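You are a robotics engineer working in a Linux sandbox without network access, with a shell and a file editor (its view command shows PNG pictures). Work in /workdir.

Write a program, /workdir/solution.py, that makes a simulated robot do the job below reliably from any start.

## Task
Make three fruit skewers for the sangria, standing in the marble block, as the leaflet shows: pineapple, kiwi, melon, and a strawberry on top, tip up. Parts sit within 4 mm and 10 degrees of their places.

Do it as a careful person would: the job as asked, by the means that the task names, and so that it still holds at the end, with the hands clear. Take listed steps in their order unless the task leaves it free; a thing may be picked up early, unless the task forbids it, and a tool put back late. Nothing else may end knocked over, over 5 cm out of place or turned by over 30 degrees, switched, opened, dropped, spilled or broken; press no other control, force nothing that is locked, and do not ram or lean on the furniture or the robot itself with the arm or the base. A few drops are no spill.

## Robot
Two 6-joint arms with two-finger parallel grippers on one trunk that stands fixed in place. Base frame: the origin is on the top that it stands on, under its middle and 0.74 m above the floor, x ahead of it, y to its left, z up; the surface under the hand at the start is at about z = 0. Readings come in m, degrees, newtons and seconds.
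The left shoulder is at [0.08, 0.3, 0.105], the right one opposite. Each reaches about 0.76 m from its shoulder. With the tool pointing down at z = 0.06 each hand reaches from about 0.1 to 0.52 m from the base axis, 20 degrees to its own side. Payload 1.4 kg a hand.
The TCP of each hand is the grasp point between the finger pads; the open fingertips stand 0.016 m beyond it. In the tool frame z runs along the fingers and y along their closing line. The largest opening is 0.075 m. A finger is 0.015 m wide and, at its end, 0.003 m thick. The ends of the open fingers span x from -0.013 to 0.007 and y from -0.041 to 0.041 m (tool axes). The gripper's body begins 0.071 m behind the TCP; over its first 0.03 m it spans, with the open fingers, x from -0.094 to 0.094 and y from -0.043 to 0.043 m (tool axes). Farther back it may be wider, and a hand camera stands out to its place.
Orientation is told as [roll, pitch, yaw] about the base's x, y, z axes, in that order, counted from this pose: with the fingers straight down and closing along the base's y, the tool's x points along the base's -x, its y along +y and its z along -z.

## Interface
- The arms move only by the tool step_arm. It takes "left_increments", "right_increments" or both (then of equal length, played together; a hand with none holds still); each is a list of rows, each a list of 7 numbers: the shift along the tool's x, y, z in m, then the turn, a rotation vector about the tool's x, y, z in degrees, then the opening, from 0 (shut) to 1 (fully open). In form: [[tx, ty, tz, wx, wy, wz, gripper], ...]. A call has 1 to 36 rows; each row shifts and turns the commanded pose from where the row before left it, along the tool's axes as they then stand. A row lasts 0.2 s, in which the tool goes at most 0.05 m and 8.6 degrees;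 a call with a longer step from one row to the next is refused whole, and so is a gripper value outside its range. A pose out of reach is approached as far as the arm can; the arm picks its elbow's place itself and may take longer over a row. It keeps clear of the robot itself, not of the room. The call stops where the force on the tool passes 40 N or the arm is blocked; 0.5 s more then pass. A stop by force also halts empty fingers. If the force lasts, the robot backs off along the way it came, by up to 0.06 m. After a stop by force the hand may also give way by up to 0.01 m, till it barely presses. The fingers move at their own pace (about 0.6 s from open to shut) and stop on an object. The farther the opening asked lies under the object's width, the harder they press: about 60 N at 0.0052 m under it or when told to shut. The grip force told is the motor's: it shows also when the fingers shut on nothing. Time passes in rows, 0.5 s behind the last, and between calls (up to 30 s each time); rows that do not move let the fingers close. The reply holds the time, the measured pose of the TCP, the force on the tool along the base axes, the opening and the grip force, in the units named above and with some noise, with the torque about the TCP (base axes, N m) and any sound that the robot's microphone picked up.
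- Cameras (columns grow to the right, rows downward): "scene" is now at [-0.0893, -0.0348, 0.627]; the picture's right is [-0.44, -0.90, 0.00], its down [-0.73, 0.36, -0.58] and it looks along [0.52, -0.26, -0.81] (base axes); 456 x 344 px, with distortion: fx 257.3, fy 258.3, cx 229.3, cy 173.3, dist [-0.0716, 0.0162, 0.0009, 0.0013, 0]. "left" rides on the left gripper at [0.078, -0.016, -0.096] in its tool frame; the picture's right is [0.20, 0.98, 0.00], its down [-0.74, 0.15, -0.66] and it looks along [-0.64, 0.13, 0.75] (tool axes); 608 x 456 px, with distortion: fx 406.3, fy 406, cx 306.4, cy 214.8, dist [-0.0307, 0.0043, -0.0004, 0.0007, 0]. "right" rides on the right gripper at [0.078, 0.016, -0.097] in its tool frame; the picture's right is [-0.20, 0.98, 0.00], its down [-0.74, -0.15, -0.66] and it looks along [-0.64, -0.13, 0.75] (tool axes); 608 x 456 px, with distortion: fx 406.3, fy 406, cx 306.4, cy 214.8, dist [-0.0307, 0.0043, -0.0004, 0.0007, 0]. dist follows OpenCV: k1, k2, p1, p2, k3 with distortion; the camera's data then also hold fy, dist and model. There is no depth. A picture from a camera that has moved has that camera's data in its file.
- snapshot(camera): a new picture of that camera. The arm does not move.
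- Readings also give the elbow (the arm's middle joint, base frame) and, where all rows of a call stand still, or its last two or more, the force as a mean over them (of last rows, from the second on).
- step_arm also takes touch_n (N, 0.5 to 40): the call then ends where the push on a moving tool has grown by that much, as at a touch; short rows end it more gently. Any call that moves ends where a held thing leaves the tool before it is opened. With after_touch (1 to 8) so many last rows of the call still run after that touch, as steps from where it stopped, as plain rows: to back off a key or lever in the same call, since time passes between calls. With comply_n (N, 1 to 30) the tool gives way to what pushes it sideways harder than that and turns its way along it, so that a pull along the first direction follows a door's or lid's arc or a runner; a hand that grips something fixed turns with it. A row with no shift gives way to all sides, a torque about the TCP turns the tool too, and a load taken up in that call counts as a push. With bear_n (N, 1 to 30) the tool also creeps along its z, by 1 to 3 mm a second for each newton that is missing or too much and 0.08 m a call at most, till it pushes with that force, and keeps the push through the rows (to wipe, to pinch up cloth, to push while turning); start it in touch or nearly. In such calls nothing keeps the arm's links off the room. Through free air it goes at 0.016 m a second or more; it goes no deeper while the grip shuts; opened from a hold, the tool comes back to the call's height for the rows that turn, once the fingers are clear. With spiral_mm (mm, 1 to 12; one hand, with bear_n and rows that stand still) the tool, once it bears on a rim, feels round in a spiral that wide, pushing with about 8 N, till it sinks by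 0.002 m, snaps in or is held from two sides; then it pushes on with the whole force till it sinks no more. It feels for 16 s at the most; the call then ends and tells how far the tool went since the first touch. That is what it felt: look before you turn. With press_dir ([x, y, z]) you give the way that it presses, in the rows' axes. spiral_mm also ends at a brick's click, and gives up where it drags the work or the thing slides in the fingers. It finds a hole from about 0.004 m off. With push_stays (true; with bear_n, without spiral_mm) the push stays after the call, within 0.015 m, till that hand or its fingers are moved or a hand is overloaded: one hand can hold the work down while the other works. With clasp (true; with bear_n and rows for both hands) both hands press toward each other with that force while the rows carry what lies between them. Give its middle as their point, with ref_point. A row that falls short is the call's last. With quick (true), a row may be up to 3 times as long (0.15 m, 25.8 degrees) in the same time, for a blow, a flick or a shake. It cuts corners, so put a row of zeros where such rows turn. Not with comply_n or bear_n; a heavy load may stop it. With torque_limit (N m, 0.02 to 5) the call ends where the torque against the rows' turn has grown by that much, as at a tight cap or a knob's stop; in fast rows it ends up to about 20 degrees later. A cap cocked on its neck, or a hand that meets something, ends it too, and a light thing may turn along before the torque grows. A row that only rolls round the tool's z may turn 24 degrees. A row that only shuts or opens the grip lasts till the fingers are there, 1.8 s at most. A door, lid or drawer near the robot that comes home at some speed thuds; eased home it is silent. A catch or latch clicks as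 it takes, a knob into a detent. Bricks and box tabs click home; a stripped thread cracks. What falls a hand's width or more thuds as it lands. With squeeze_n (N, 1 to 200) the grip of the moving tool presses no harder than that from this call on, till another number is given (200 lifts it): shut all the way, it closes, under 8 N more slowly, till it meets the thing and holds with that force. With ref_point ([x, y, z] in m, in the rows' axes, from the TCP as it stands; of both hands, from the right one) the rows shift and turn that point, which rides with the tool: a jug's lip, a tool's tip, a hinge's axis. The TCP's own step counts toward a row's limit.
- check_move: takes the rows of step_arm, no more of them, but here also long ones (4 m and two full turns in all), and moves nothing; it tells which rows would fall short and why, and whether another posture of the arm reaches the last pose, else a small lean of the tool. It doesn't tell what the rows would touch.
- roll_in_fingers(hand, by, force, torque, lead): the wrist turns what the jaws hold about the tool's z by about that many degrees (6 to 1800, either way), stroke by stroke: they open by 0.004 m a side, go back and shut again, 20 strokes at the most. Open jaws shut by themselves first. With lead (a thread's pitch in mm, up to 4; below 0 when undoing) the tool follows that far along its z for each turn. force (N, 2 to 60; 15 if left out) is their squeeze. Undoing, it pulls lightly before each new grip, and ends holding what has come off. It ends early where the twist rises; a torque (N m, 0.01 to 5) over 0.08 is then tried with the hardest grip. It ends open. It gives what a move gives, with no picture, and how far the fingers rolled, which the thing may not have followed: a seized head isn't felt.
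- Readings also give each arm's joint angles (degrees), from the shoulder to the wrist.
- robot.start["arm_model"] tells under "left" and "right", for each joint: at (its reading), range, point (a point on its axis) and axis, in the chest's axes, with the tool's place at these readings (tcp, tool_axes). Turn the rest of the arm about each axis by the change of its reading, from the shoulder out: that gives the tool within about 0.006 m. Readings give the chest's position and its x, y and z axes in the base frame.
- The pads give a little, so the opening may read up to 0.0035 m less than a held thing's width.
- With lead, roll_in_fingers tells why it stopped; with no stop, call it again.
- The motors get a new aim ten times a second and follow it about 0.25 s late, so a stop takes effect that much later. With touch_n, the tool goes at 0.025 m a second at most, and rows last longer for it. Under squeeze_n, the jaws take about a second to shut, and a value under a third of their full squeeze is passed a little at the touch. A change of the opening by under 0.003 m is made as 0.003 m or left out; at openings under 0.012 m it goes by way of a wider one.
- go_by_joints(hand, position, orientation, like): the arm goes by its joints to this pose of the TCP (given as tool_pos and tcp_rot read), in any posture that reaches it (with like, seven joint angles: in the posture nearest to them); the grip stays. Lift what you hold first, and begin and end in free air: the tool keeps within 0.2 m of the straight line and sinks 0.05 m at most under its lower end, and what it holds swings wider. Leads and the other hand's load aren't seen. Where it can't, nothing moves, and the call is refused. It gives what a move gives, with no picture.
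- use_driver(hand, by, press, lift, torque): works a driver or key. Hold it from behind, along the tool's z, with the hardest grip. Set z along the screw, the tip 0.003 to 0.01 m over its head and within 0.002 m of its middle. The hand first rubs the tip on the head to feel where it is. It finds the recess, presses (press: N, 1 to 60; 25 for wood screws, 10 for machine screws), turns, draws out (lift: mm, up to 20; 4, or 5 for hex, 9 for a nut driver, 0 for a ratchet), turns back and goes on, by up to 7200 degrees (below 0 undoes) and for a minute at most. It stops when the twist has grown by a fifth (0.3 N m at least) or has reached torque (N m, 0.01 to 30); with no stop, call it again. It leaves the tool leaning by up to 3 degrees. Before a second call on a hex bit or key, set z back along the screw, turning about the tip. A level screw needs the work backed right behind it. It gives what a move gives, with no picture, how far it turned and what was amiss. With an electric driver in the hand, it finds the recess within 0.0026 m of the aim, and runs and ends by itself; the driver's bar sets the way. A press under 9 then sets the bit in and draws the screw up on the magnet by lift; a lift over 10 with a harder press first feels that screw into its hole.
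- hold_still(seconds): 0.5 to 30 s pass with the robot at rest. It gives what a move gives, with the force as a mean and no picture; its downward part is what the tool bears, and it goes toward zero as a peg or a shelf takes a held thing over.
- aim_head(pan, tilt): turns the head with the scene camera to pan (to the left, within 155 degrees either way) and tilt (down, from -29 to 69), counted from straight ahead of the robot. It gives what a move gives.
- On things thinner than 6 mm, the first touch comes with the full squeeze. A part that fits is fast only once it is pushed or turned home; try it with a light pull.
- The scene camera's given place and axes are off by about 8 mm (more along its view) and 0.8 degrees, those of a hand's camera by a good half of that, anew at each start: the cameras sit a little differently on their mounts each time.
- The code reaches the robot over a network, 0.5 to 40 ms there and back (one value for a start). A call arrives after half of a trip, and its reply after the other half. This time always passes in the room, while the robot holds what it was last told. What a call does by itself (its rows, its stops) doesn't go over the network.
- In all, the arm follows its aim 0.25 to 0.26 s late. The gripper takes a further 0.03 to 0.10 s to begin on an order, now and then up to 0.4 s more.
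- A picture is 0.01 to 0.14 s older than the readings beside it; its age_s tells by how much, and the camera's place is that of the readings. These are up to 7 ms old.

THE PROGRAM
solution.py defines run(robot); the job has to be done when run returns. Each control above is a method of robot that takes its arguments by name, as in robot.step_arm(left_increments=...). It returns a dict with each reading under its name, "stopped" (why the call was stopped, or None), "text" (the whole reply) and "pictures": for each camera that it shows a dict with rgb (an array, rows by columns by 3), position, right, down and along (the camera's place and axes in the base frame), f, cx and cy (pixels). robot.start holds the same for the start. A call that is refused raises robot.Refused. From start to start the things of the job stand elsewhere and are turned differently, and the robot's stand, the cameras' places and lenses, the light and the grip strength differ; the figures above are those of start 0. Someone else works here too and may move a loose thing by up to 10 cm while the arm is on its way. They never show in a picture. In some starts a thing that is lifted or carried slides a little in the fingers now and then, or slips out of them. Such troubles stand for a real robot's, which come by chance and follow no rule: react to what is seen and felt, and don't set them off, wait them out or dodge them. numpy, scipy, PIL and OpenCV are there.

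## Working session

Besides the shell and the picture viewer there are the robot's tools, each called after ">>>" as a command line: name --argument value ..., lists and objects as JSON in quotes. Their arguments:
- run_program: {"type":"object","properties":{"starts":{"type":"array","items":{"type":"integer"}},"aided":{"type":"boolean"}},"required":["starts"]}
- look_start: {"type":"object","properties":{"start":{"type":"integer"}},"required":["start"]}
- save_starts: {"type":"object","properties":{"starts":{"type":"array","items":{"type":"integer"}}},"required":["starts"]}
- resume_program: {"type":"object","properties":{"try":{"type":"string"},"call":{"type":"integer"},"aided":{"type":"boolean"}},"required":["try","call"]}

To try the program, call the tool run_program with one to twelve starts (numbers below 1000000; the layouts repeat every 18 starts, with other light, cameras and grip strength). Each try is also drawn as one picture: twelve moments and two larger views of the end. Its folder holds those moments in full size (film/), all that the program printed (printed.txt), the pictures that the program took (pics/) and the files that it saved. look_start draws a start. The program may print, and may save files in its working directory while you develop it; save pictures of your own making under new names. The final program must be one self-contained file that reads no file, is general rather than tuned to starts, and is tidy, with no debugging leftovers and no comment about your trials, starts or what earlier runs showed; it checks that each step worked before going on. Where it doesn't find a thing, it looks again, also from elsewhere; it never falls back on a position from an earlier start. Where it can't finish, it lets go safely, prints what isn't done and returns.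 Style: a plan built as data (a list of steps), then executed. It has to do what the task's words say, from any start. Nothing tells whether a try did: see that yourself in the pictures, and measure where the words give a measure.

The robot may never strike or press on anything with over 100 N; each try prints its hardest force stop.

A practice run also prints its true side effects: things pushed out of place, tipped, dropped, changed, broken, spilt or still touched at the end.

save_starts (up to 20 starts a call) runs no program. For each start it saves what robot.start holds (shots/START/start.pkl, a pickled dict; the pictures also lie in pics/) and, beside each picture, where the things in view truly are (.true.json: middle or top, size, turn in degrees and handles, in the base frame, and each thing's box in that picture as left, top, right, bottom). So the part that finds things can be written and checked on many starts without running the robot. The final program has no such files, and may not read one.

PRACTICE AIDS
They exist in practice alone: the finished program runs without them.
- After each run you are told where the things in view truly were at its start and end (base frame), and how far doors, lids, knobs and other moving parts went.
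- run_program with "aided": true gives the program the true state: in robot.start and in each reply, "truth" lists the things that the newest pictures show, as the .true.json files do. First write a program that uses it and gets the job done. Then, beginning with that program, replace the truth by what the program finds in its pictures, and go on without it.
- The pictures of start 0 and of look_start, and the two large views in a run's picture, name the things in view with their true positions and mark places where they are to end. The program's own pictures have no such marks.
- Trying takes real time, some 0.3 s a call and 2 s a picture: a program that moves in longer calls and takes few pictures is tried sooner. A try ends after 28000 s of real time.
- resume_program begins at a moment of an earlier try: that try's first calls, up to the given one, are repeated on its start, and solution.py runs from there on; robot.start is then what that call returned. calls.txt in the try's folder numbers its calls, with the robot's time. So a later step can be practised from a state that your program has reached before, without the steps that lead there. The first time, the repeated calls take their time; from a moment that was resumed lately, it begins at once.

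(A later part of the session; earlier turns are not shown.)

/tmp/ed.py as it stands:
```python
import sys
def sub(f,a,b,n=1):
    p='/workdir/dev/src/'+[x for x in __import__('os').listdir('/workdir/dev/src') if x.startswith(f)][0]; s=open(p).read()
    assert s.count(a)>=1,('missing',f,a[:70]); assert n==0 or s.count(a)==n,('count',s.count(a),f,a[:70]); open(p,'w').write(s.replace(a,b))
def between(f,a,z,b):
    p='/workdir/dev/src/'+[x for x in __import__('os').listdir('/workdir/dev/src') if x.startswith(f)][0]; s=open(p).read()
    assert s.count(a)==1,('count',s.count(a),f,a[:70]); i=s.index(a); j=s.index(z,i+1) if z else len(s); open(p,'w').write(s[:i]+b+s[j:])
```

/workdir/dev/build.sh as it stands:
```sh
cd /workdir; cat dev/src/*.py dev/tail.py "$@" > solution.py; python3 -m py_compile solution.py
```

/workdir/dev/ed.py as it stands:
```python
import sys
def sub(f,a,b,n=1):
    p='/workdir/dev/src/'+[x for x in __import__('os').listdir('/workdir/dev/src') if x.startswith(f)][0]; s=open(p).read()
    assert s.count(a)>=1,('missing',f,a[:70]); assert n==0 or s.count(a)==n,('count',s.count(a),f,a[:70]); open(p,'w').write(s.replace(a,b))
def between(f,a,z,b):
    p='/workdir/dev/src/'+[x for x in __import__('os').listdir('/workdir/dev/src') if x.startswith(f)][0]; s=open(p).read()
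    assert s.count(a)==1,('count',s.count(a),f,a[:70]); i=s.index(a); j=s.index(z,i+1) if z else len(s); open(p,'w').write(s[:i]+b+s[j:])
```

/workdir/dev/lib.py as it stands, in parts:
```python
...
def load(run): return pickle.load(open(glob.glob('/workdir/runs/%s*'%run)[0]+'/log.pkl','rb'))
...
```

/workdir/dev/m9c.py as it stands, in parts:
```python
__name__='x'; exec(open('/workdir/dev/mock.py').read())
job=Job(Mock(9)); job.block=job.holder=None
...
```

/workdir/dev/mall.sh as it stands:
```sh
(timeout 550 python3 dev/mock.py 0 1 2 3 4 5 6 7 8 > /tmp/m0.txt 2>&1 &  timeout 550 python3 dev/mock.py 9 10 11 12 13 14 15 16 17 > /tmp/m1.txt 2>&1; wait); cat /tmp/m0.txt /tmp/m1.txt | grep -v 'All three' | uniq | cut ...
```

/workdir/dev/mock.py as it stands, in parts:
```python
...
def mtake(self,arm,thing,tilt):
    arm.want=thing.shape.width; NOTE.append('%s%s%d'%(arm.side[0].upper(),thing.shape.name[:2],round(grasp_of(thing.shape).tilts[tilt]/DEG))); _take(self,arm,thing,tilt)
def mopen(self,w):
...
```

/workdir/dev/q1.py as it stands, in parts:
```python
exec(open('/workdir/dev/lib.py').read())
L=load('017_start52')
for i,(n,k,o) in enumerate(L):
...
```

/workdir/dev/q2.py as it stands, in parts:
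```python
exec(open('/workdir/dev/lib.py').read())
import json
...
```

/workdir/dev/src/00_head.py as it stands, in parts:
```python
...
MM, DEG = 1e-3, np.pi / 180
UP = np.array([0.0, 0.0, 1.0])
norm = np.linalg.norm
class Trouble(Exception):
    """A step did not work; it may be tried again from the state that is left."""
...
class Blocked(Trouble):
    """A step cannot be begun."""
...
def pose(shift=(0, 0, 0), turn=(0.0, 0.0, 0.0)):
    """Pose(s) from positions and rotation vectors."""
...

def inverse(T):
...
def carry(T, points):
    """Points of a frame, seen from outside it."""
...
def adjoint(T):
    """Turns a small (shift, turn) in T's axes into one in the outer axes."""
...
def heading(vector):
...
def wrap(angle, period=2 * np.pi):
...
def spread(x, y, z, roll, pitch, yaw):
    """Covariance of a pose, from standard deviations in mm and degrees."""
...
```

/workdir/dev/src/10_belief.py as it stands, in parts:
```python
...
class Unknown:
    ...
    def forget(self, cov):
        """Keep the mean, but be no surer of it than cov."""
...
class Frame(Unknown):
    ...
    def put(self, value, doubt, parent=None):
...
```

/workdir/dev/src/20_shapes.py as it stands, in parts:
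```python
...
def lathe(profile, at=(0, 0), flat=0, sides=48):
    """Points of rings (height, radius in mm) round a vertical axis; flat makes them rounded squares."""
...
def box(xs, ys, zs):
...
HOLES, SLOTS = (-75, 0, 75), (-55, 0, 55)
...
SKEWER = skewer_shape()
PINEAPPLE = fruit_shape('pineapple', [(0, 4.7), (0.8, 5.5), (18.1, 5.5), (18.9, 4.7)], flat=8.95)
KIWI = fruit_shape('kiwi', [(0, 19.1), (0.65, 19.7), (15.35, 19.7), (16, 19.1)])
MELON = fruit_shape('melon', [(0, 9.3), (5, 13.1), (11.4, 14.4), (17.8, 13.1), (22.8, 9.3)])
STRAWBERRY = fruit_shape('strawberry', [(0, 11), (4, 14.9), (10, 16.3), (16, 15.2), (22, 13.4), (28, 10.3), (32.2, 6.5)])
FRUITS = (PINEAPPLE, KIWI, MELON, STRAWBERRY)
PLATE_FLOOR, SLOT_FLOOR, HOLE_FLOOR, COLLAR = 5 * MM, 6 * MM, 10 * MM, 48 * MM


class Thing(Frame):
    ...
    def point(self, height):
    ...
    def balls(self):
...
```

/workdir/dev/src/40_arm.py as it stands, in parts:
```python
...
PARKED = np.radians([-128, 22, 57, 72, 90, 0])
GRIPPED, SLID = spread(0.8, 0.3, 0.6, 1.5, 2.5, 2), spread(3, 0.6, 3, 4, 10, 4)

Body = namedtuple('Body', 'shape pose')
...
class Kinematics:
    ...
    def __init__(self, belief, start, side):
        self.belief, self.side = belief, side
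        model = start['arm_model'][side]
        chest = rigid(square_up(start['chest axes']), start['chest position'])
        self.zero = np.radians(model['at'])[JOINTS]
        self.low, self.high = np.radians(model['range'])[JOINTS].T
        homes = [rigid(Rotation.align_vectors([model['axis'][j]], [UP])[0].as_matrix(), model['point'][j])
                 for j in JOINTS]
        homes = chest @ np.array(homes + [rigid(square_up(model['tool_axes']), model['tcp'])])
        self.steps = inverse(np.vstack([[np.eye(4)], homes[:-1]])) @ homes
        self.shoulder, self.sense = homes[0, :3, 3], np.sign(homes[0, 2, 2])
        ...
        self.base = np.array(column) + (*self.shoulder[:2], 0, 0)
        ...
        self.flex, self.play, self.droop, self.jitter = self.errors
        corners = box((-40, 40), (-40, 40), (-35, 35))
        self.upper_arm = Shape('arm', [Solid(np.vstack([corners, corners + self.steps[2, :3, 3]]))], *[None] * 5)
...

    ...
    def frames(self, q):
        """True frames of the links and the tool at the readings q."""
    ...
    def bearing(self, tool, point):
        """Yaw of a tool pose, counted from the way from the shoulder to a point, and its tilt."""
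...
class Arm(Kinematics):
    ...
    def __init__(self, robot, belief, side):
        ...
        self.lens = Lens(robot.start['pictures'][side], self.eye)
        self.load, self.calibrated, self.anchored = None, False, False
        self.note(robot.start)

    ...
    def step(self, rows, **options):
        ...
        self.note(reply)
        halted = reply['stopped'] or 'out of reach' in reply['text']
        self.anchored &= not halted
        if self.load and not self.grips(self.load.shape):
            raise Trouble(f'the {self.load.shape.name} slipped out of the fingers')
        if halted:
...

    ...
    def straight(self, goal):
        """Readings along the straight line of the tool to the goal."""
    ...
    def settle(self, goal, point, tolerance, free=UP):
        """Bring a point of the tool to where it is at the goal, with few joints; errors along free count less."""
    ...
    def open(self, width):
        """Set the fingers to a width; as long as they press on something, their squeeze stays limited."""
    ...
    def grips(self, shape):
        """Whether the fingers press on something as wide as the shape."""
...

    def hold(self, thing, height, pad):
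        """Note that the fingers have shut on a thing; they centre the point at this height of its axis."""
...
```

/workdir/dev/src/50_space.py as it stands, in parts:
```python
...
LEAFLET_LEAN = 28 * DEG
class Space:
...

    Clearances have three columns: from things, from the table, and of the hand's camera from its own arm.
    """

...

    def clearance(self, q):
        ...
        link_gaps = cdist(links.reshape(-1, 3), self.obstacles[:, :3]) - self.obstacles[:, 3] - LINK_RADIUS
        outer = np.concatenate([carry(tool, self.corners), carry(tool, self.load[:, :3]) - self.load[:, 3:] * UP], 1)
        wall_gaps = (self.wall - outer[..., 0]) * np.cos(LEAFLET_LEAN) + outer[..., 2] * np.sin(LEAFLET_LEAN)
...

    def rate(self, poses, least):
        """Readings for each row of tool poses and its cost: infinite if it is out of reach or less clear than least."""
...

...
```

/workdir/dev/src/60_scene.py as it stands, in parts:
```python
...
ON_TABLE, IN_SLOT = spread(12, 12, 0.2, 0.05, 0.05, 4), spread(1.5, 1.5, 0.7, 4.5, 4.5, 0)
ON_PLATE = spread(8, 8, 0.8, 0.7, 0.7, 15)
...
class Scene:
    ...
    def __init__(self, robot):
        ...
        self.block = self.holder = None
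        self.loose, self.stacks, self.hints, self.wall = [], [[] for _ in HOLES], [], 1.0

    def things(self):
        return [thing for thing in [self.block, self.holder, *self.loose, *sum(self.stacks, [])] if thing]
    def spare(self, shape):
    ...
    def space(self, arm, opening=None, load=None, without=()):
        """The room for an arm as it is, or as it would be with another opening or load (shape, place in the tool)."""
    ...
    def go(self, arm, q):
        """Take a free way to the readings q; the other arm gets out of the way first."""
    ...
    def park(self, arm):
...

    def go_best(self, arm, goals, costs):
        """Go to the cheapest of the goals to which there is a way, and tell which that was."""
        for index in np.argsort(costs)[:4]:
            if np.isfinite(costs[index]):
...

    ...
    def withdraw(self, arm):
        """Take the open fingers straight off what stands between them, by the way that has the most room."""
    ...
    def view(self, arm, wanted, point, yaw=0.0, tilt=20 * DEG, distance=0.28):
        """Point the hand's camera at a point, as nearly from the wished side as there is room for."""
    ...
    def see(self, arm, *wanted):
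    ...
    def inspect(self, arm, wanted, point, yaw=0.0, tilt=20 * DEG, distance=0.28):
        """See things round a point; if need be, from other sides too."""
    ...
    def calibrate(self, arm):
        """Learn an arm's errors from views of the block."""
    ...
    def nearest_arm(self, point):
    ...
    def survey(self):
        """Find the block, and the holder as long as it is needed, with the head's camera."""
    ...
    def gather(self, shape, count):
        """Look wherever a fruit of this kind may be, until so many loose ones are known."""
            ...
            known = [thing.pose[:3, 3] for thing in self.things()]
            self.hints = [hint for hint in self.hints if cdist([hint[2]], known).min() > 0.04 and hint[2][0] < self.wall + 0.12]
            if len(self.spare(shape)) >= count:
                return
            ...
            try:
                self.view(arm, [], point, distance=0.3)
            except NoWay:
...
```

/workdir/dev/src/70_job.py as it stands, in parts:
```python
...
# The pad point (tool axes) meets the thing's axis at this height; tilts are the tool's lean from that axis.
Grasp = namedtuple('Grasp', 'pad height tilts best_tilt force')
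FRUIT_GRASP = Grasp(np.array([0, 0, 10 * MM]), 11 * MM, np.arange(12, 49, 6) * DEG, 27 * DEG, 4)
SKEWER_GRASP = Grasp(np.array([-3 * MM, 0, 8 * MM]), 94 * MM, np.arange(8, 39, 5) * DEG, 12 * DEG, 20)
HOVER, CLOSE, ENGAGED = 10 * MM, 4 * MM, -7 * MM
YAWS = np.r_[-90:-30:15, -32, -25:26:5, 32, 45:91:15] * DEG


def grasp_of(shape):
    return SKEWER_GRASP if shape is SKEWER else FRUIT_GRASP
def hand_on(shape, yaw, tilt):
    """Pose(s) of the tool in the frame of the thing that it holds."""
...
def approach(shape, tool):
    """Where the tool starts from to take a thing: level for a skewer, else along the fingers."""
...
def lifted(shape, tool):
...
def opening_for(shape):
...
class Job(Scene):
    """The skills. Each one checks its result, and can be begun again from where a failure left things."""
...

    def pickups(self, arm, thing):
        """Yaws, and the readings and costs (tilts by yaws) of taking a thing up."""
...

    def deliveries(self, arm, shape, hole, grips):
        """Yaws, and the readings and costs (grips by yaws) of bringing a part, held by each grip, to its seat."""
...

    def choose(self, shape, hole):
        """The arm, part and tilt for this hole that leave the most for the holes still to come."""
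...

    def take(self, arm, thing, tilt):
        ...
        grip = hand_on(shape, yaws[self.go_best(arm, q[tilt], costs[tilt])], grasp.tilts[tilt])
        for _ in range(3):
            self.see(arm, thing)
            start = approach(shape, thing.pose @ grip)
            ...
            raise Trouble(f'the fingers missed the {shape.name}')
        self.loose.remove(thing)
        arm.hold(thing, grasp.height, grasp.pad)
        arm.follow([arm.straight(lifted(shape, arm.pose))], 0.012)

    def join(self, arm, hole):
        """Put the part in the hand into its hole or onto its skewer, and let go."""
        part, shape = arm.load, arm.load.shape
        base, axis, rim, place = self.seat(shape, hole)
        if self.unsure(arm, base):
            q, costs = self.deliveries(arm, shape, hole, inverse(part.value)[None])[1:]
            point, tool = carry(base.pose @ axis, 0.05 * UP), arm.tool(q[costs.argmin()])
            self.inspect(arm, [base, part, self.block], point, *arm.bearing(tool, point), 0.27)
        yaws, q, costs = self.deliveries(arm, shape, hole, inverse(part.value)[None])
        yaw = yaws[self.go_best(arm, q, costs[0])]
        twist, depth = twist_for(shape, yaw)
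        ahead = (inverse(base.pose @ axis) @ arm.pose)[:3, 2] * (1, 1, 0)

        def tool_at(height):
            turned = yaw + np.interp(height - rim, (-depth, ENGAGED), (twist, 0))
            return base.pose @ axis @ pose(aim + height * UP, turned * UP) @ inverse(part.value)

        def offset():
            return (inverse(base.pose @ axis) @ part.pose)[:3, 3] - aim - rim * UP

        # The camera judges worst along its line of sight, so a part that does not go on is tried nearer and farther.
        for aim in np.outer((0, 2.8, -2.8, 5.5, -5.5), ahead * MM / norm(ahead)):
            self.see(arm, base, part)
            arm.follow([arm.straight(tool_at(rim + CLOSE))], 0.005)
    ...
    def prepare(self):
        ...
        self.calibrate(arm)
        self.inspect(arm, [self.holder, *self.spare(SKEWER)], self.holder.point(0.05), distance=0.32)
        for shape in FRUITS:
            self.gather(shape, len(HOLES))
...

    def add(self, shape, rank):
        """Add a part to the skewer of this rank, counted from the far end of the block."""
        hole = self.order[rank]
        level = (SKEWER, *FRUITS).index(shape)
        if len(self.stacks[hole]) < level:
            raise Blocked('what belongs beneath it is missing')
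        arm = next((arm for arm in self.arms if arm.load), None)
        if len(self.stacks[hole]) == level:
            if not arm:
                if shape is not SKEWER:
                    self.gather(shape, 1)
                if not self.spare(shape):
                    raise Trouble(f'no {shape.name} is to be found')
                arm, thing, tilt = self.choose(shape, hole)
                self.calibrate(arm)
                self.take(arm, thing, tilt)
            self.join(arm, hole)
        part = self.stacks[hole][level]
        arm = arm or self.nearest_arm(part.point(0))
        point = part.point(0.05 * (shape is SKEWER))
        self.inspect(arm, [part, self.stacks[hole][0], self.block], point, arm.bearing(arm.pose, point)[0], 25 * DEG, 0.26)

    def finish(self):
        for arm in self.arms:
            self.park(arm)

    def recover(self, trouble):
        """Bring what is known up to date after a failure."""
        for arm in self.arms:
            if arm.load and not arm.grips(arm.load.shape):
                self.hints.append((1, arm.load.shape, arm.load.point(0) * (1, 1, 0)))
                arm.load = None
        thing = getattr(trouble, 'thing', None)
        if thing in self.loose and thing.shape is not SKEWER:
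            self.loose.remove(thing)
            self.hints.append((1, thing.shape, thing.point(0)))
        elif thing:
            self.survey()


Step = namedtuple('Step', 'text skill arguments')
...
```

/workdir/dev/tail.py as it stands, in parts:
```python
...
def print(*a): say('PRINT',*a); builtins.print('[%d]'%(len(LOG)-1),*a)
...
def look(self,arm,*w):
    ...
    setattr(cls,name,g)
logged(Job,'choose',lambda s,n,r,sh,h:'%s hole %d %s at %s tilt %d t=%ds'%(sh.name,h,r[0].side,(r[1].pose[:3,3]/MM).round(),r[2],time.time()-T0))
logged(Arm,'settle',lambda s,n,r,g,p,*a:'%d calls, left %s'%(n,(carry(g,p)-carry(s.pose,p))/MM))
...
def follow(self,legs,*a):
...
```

View /workdir/v/a.png

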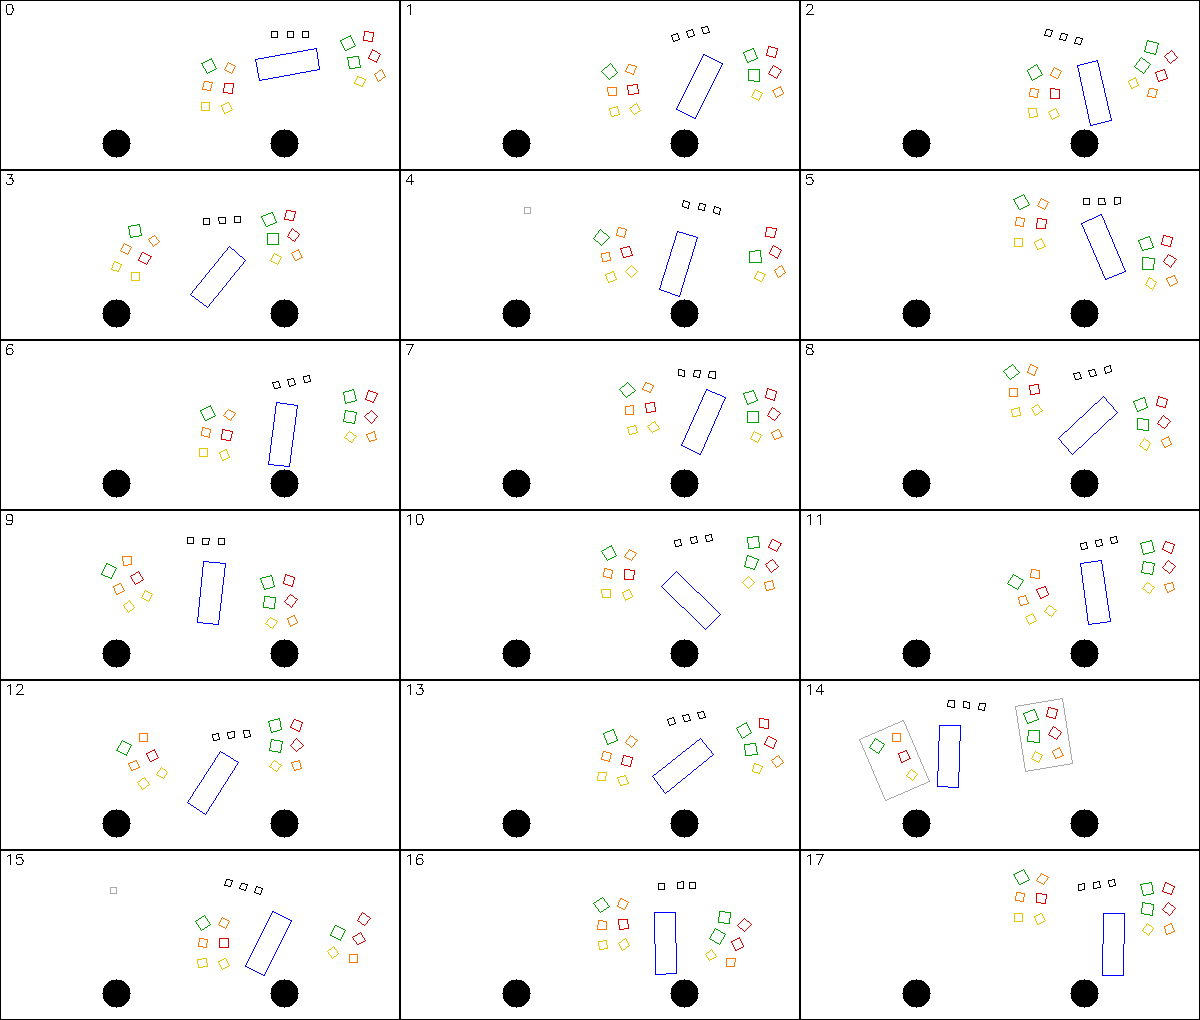

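```bash
cd /workdir; cp -r dev/src dev/src_v2; cat > /tmp/e.py <<'E'
exec(open('/workdir/dev/ed.py').read())
sub('40',"corners = box((-40, 40), (-40, 40), (-35, 35))","corners = lathe([(-33, 33), (33, 33)], sides=12)")
sub('40',"GRIPPED, SLID = spread(0.8, 0.3, 0.6, 1.5, 2.5, 2), spread(3, 0.6, 3, 4, 10, 4)","SLID = spread(3, 0.6, 3, 4, 10, 4)")
between('40',"    def hold(self, thing, height, pad):",None,'''    def hold(self, thing, grasp):
        """Note that the fingers have shut on a thing and centred it."""
        place = inverse(self.pose) @ thing.pose
        place[1, 3] -= carry(place, grasp.height * UP)[1]
        about = adjoint(inverse(place) @ pose(grasp.pad, (0, np.arctan2(place[0, 2], place[2, 2]), 0)))
        thing.put(place, about @ SLID @ about.T, self)
        thing.forget(about @ grasp.doubt @ about.T)
        self.load = thing
''')
sub('40',"self.load, self.calibrated, self.anchored = None, False, False","self.load, self.calibrated, self.anchored, self.berth = None, False, False, 0.0")
sub('40',"""        halted = reply['stopped'] or 'out of reach' in reply['text']
""","""        halted = reply['stopped'] or 'out of reach' in reply['text']
        if "robot's body" in reply['text']:
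            self.berth = min(self.berth + 4 * MM, 12 * MM)
""")
sub('50',"and of the hand's camera from its own arm.","and of the hand from its own arm.")
between('50',"        outer = np.concatenate(","    def rate",'''        hand = carry(tool, self.corners)
        outer = np.concatenate([hand, carry(tool, self.load[:, :3]) - self.load[:, 3:] * UP], 1)
        wall_gaps = (self.wall - outer[..., 0]) * np.cos(LEAFLET_LEAN) + outer[..., 2] * np.sin(LEAFLET_LEAN)
        things = np.min([(gaps - balls[:, 3]).min(1), link_gaps.reshape(len(q), -1).min(1), wall_gaps.min(1)], 0)
        camera, outward = carry(tool, carry(self.arm.eye.value, [(0, 0, -0.013)])), self.arm.sense * q[:, 0]
        wrist = carry(frames[:, 5], [-0.035 * UP])[:, 0] - self.arm.shoulder
        own = np.min([norm(links[:, :8] - camera, axis=2).min(1) - 0.068, norm(links[:, :1] - hand, axis=2).min(1) - 0.06,
                      wrist[:, 0] * np.cos(outward) + wrist[:, 1] * np.sin(outward) - 0.02], 0)
        return np.c_[things, outer[..., 2].min(1) - PLATE_FLOOR, own - self.arm.berth]

''')
sub('60',"""            self.hints = [hint for hint in self.hints if cdist([hint[2]], known).min() > 0.04 and hint[2][0] < self.wall + 0.12]
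""","""            self.hints = [(score, kind, point) for score, kind, point in self.hints if cdist([point], known).min() > 0.04
                          and point[0] < self.wall + 0.12 and norm(point - self.block.point(0)) < 0.55]
""")
sub('60',"self.view(arm, [], point, distance=0.3)","self.view(arm, [Body(shape, pose(point * (1, 1, 0)))], point, distance=0.3)")
sub('70',"'pad height tilts best_tilt force')","'pad height tilts best_tilt force doubt')")
sub('70',"np.arange(12, 49, 6) * DEG, 27 * DEG, 4)","np.arange(0, 49, 6) * DEG, 27 * DEG, 4,\n                    spread(0.8, 0.3, 0.6, 1.5, 2.5, 2))")
sub('70',"np.arange(8, 39, 5) * DEG, 12 * DEG, 20)","np.arange(8, 39, 5) * DEG, 12 * DEG, 20,\n                     spread(2.5, 0.3, 0.6, 1.5, 3, 2))")
sub('70',"arm.hold(thing, grasp.height, grasp.pad)","arm.hold(thing, grasp)")
sub('70',"""        self.inspect(arm, [self.holder, *self.spare(SKEWER)], self.holder.point(0.05), distance=0.32)
""","""        for yaw in (35, -35):
            self.inspect(arm, [self.holder, *self.spare(SKEWER)], self.holder.point(0.06), yaw * DEG, distance=0.32)
""")
E
python3 /tmp/e.py; python3 - <<'E'
exec(open('/workdir/dev/lib.py').read())
L=load('017_start52'); t=L[26][2]['text']; print(t[t.index('right_elbow'):])
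E
bash dev/mall.sh
```

```text
right_elbow: [-0.0901, -0.2958, 0.307]
right hand out of reach, approached as far as the arm can: row 22 (row 22: the arm would meet the robot's body; short by 0.004 m and 3.0 degrees)
right joints allow a turn about the tool's z of: [0.0, -70.0]
chest position: [0.0001, -0.0001, 0.1051]
chest axes: [[1.0, 0.0, 0.0], [0.0, 1.0, 0.0], [0.0, 0.0, 1.0]]
head pan, tilt: [-18.6, 53.4]
0 calls 212 pics 85 rows 1743 36s Rsk13 Rsk18 Rsk8 Rpi24 Rpi24 Rpi30 Rki24 Rki30 Rki24 Rme24 Rme24 Rme30 Rst24 Rst24 Rst30
1 calls 211 pics 85 rows 1868 28s Rsk13 Rsk18 Rsk18 Rpi24 Rpi24 Rpi30 Rki24 Rki24 Rki30 Rme24 Rme24 Rme30 Rst24 Rst24 Rst30
2 calls 211 pics 85 rows 1851 32s Rsk18 Rsk18 Rsk13 Rpi12 Rpi24 Rpi30 Rki24 Rki24 Rki30 Rme24 Rme24 Rme30 Rst30 Rst24 Rst30
3 calls 229 pics 91 rows 2201 39s Lsk23 Rsk23 Rsk13 Rpi24 Rpi24 Rpi42 Rki24 Rki24 Lki30 Lme24 Lme24 Rme24 Rst30 Rst24 Rst30
4 calls 214 pics 85 rows 2030 34s Rsk13 Rsk18 Rsk18 Rpi18 Rpi30 Rpi30 Rki24 Rki24 Rki30 Rme24 Rme24 Rme30 Rst24 Rst24 Rst30
5 calls 211 pics 85 rows 1755 31s Rsk13 Rsk13 Rsk13 Rpi24 Rpi30 Rpi30 Rki24 Rki30 Rki24 Rme24 Rme24 Rme24 Rst30 Rst24 Rst24
strawberry 3: the right arm cannot get there
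6 calls 214 pics 85 rows 1939 27s Rsk13 Rsk18 Rsk18 Rpi24 Rpi24 Rpi30 Rki24 Rki24 Rki30 Rme24 Rme30 Rme30 Rst24 Rst24 Rst30
7 calls 210 pics 85 rows 1777 30s Rsk13 Rsk18 Rsk18 Rpi24 Rpi18 Rpi30 Rki24 Rki30 Rki30 Rme24 Rme24 Rme30 Rst30 Rst24 Rst30
8 calls 211 pics 85 rows 1864 29s Rsk13 Rsk13 Rsk13 Rpi24 Rpi24 Rpi30 Rki24 Rki24 Rki30 Rme24 Rme30 Rme30 Rst30 Rst24 Rst30
melon 3: no melon can be brought there
Not done: melon 3
9 calls 183 pics 71 rows 1862 32s Rsk18 Rsk23 Lsk18 Lpi36 Rpi30 Rpi36 Rki24 Lki30 Lki24 Lme30 Lme24
10 calls 212 pics 85 rows 1848 28s Rsk13 Rsk18 Rsk13 Rpi18 Rpi30 Rpi30 Rki24 Rki24 Rki30 Rme24 Rme24 Rme30 Rst30 Rst30 Rst30
11 calls 211 pics 85 rows 1838 31s Rsk13 Rsk23 Rsk13 Rpi24 Rpi24 Rpi30 Rki24 Rki24 Rki30 Rme24 Rme24 Rme30 Rst24 Rst24 Rst30
12 calls 214 pics 85 rows 1763 37s Rsk13 Rsk13 Rsk8 Rpi24 Rpi24 Rpi12 Rki24 Rki24 Rki42 Rme30 Rme30 Rme36 Rst24 Rst24 Rst30
13 calls 212 pics 85 rows 1828 33s Rsk13 Rsk18 Rsk13 Rpi24 Rpi24 Rpi30 Rki24 Rki30 Rki30 Rme24 Rme24 Rme30 Rst24 Rst24 Rst30
14 calls 214 pics 85 rows 1820 34s Lsk18 Lsk18 Lsk18 Lpi24 Lpi30 Lpi24 Lki24 Lki30 Lki30 Lme24 Lme30 Lme24 Lst24 Lst36 Lst42
15 calls 214 pics 85 rows 1972 30s Rsk13 Rsk23 Rsk18 Rpi18 Rpi24 Rpi30 Rki24 Rki24 Rki30 Rme24 Rme24 Rme30 Rst24 Rst24 Rst30
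16 calls 215 pics 85 rows 1949 30s Rsk13 Rsk18 Rsk18 Rpi24 Rpi24 Rpi30 Rki24 Rki24 Rki30 Rme24 Rme24 Rme30 Rst24 Rst24 Rst30
17 calls 215 pics 85 rows 1907 29s Rsk13 Rsk13 Rsk13 Rpi24 Rpi24 Rpi30 Rki24 Rki24 Rki30 Rme24 Rme24 Rme30 Rst30 Rst30 Rst30
```

```bash
cd /workdir; cat > /tmp/e.py <<'E'
exec(open('/workdir/dev/ed.py').read())
between('70',"    def pickups(self","    def deliveries",'''    def reaches(self, arm, thing, tools):
        """Readings (approach, lifted, at the thing) and costs of taking a thing up, or setting it down, by tool poses."""
        poses = np.stack([approach(thing.shape, tools), lifted(thing.shape, tools), tools], 1)
        return self.space(arm, opening_for(thing.shape), without=[thing]).rate(poses, 7 * MM)

    def pickups(self, arm, thing, tilts):
        """Yaws, and the readings and costs (tilts by yaws) of taking a thing up."""
        shape, place = thing.shape, thing.pose
        natural = heading((place[:3, 3] - arm.shoulder) @ place[:3, :3])
        yaws = natural + PICK_YAWS if shape.round else natural - wrap(natural, np.pi / 2) + np.array([-90, 0, 90]) * DEG
        q, costs = self.reaches(arm, thing, place @ hand_on(shape, *np.reshape(np.meshgrid(yaws, tilts), (2, -1))))
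        return yaws, q[:, 0].reshape(len(tilts), -1, 6), costs.reshape(len(tilts), -1)

''')
between('70',"    def choose(self","        for _ in range(3):\n            self.see(arm, thing)",'''    def efforts(self, shape, things, holes):
        """Costs (arms by holes by things by tilts) of bringing things to holes in one go."""
        grasp, costs = grasp_of(shape), []
        for arm in self.arms:
            up = np.array([self.pickups(arm, thing, grasp.tilts)[2].min(1) for thing in things])
            down = np.array([self.deliveries(arm, shape, hole, hand_on(shape, 0, grasp.tilts))[2].min(1) for hole in holes])
            bother = 2 * (not arm.calibrated) + 0.3 * (abs(arm.q - PARKED).max() < 5 * DEG)
            costs.append(up + down[:, None] + ((grasp.tilts - grasp.best_tilt) / (14 * DEG)) ** 2 + bother)
        return self.varied(np.array(costs))

    def choose(self, shape, hole):
        """The arm, part and tilt for this hole that leave the most for the holes still to come; None if there are none."""
        things, level = self.spare(shape), len(self.stacks[hole])
        holes = [hole] + [other for other, stack in enumerate(self.stacks) if other != hole and len(stack) == level]
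        costs = self.efforts(shape, things, holes)
        table = costs.min((0, 3)).clip(max=100)
        table[0] = 1.1 * table[0] - 200
        pick = linear_sum_assignment(table)[1][0]
        side, tilt = np.unravel_index(costs[:, 0, pick].argmin(), costs[:, 0, pick].shape)
        if np.isfinite(costs[side, 0, pick, tilt]):
            return self.arms[side], things[pick], grasp_of(shape).tilts[tilt]

    def free_spots(self, shape):
        """Where a part may be set down: empty slots of the holder, or places from which fruit was taken."""
        spots = [self.holder.pose @ pose((x * MM, 0, SLOT_FLOOR)) for x in SLOTS] if shape is SKEWER else self.vacated
        taken = [thing.pose[:3, 3] for thing in self.things() if thing is not self.holder]
        return [spot for spot in spots if cdist([spot[:3, 3]], taken).min() > 0.04]

    def relocate(self, shape, hole):
        """Move a part that cannot be brought to a hole in one go to a spot from which it can."""
        things, spots = self.spare(shape), [Body(shape, spot) for spot in self.free_spots(shape)]
        if not spots:
            raise Trouble(f'no {shape.name} can be brought there')
        onward, costs = self.efforts(shape, spots, [hole]).min((0, 1, 3)), []
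        for arm in self.arms:
            up, down = (np.array([self.pickups(arm, body, ANY_TILTS)[2].min(1) for body in group]) for group in (things, spots))
            costs.append(up[:, None] + down + onward[:, None] + (ANY_TILTS / (30 * DEG) - 0.5) ** 2)
        costs = self.varied(np.array(costs))
        if np.isinf(costs.min()):
            raise Trouble(f'no {shape.name} can be brought there')
        side, pick, spot, tilt = np.unravel_index(costs.argmin(), costs.shape)
        self.take(self.arms[side], things[pick], ANY_TILTS[tilt])
        self.set_down(self.arms[side], [spots[spot].pose])

    def take(self, arm, thing, tilt):
        """Pick a thing up."""
        shape, grasp = thing.shape, grasp_of(thing.shape)
        self.calibrate(arm)
        arm.open(opening_for(shape))
        yaws, q, costs = self.pickups(arm, thing, [tilt])
        grip = hand_on(shape, yaws[self.go_best(arm, q[0], costs[0])], tilt)
''')
sub('70',"""        self.loose.remove(thing)
        arm.hold(thing, grasp)
        arm.follow([arm.straight(lifted(shape, arm.pose))], 0.012)
""","""        self.loose.remove(thing)
        if shape is not SKEWER:
            self.vacated.append(pose((*thing.pose[:2, 3], PLATE_FLOOR)))
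        arm.hold(thing, grasp)
        arm.follow([arm.straight(lifted(shape, arm.pose))], 0.012)

    def set_down(self, arm, spots):
        \"\"\"Stand the part in the hand on the handiest of the spots, and let go.\"\"\"
        part, shape = arm.load, arm.load.shape
        places = (np.reshape(spots, (-1, 1, 4, 4)) @ pose(MM * UP, np.outer(np.arange(0, 360, 10) * DEG, UP))).reshape(-1, 4, 4)
        q, costs = self.reaches(arm, part, places @ inverse(part.value))
        place = places[self.go_best(arm, q[:, 1], costs)]
        self.look(arm, part)
        above = pose((0.025 if shape is SKEWER else 0.01) * UP) @ place @ inverse(part.value)
        arm.follow([arm.straight(above)], 0.008)
        arm.settle(above, part.value[:3, 3], MM)
        arm.follow([arm.straight(place @ inverse(part.value))], 0.005)
        place = part.pose
        arm.load = None
        arm.open(opening_for(shape))
        if shape is SKEWER:
            part.put(inverse(self.holder.pose) @ place, IN_SLOT, self.holder)
        else:
            part.put(pose((*place[:2, 3], PLATE_FLOOR), heading(place[:3, 0]) * UP), ON_PLATE)
        self.loose.append(part)
        self.withdraw(arm)
""")
sub('70',"""YAWS = np.r_[-90:-30:15, -32, -25:26:5, 32, 45:91:15] * DEG
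""","""YAWS = np.r_[-90:-30:15, -32, -25:26:5, 32, 45:91:15] * DEG
PICK_YAWS = np.r_[-115:-30:17, -20:21:10, 30:116:17] * DEG
ANY_TILTS = np.arange(-36, 49, 6) * DEG
""")
between('70',"    def add(self",None,'''    def add(self, shape, rank):
        """Add a part to the skewer of this rank, counted from the far end of the block."""
        if len(self.order) <= rank or len(self.stacks[self.order[rank]]) < PARTS.index(shape):
            raise Blocked('what belongs beneath it is missing')
        hole, level = self.order[rank], PARTS.index(shape)
        arm = next((arm for arm in self.arms if arm.load), None)
        if arm and arm.load.shape is not shape:
            raise Blocked(f'the {arm.load.shape.name} is still in the hand')
        if len(self.stacks[hole]) == level:
            arm = arm or self.fetch(shape, hole)
            self.join(arm, hole)
        part = self.stacks[hole][level]
        arm = arm or self.nearest_arm(part.point(0))
        point = part.point(0.05 * (shape is SKEWER))
        self.inspect(arm, [part, self.stacks[hole][0], self.block], point, arm.bearing(arm.pose, point)[0], 25 * DEG, 0.26)

    def fetch(self, shape, hole):
        """Take up a part for a hole, and tell with which arm."""
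        if shape is not SKEWER:
            self.gather(shape, 1)
        if not self.spare(shape):
            raise Trouble(f'no {shape.name} is to be found')
        for _ in range(2):
            choice = self.choose(shape, hole)
            if choice:
                self.take(*choice)
                return choice[0]
            self.relocate(shape, hole)
        raise Trouble(f'no {shape.name} can be brought there')

    def finish(self):
        self.let_go()
        for arm in self.arms:
            self.park(arm)

    def let_go(self):
        for arm in self.arms:
            if arm.load:
                self.set_down(arm, self.free_spots(arm.load.shape))

    def recover(self, trouble):
        """Bring what is known up to date after a failure; a part that keeps failing is set down, to be taken anew."""
        for arm in self.arms:
            if arm.load and not arm.grips(arm.load.shape):
                self.hints.append((1, arm.load.shape, arm.load.point(0) * (1, 1, 0)))
                arm.load = None
        thing = getattr(trouble, 'thing', None)
        if thing in self.loose and thing.shape is not SKEWER:
            self.loose.remove(thing)
            self.hints.append((1, thing.shape, thing.point(0)))
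        elif thing:
            self.survey()
        if self.failures % 3 == 0:
            self.let_go()


Step = namedtuple('Step', 'text skill arguments')
PLAN = ([Step('finding the block, the skewers and the fruit', Job.prepare, ())]
        + [Step(f'{shape.name} {rank + 1}', Job.add, (shape, rank)) for shape in PARTS for rank in range(len(HOLES))]
        + [Step('taking the hands away', Job.finish, ())])
ATTEMPTS = 6


def carry_out(job, step):
    """Try a step until it has worked, and tell whether it did."""
    job.failures = 0
    while job.failures < ATTEMPTS:
        try:
            step.skill(job, *step.arguments)
            return True
        except Blocked:
            break
        except Trouble as trouble:
            print(f'{step.text}: {trouble}')
            job.failures += 1
            try:
                job.recover(trouble)
            except Trouble as further:
                print(f'{step.text}: {further}')
    return False


def run(robot):
    job = Job(robot)
    undone = [step.text for step in PLAN if not carry_out(job, step)]
    print('Not done: ' + ', '.join(undone) if undone else 'All three skewers are made.')
''')
sub('20',"FRUITS = (PINEAPPLE, KIWI, MELON, STRAWBERRY)\n","FRUITS = (PINEAPPLE, KIWI, MELON, STRAWBERRY)\nPARTS = (SKEWER, *FRUITS)\n")
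sub('60',"""        self.loose, self.stacks, self.hints, self.wall = [], [[] for _ in HOLES], [], 1.0
""","""        self.loose, self.stacks, self.hints, self.wall = [], [[] for _ in HOLES], [], 1.0
        self.order, self.vacated, self.failures = [], [], 0
""")
sub('60','''    def go_best(self, arm, goals, costs):
        """Go to the cheapest of the goals to which there is a way, and tell which that was."""
        for index in np.argsort(costs)[:4]:''','''    def varied(self, costs):
        """Costs that scatter the more the oftener the step has failed, so that it is tried in other ways."""
        return costs + 1.5 * self.failures * self.random.random(costs.shape)

    def go_best(self, arm, goals, costs):
        """Go to the cheapest of the goals to which there is a way, and tell which that was."""
        for index in np.argsort(self.varied(costs))[:4]:''')
s=open('/workdir/dev/mock.py').read()
s=s.replace("round(grasp_of(thing.shape).tilts[tilt]/DEG)","round(tilt/DEG)"); open('/workdir/dev/mock.py','w').write(s)
s=open('/workdir/dev/tail.py').read()
s=s.replace("lambda s,n,r,sh,h:'%s hole %d %s at %s tilt %d t=%ds'%(sh.name,h,r[0].side,(r[1].pose[:3,3]/MM).round(),r[2],time.time()-T0))","lambda s,n,r,sh,h:'NONE' if not r else '%s hole %d %s at %s tilt %.0f t=%ds'%(sh.name,h,r[0].side,(r[1].pose[:3,3]/MM).round(),r[2]/DEG,time.time()-T0))\nlogged(Job,'set_down',lambda s,n,r,*a:'done')"); open('/workdir/dev/tail.py','w').write(s)
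E
python3 /tmp/e.py; python3 dev/mock.py 9 6
```

```text
All three skewers are made.
9 calls 256 pics 93 rows 2543 29s Rsk23 Rsk23 Lsk18 Lpi36 Rpi30 Rpi36 Rki24 Lki30 Lki24 Lme30 Lme24 Rme-12 Rme24 Rst24 Lst24 Rst24
kiwi 3: the right arm cannot get there
All three skewers are made.
6 calls 211 pics 85 rows 1901 21s Rsk13 Rsk18 Rsk18 Rpi24 Rpi24 Rpi30 Rki24 Rki24 Rki30 Rme24 Rme30 Rme30 Rst24 Rst24 Rst30
```

```bash
cd /workdir; bash dev/build.sh
```

```text
(no output)
```

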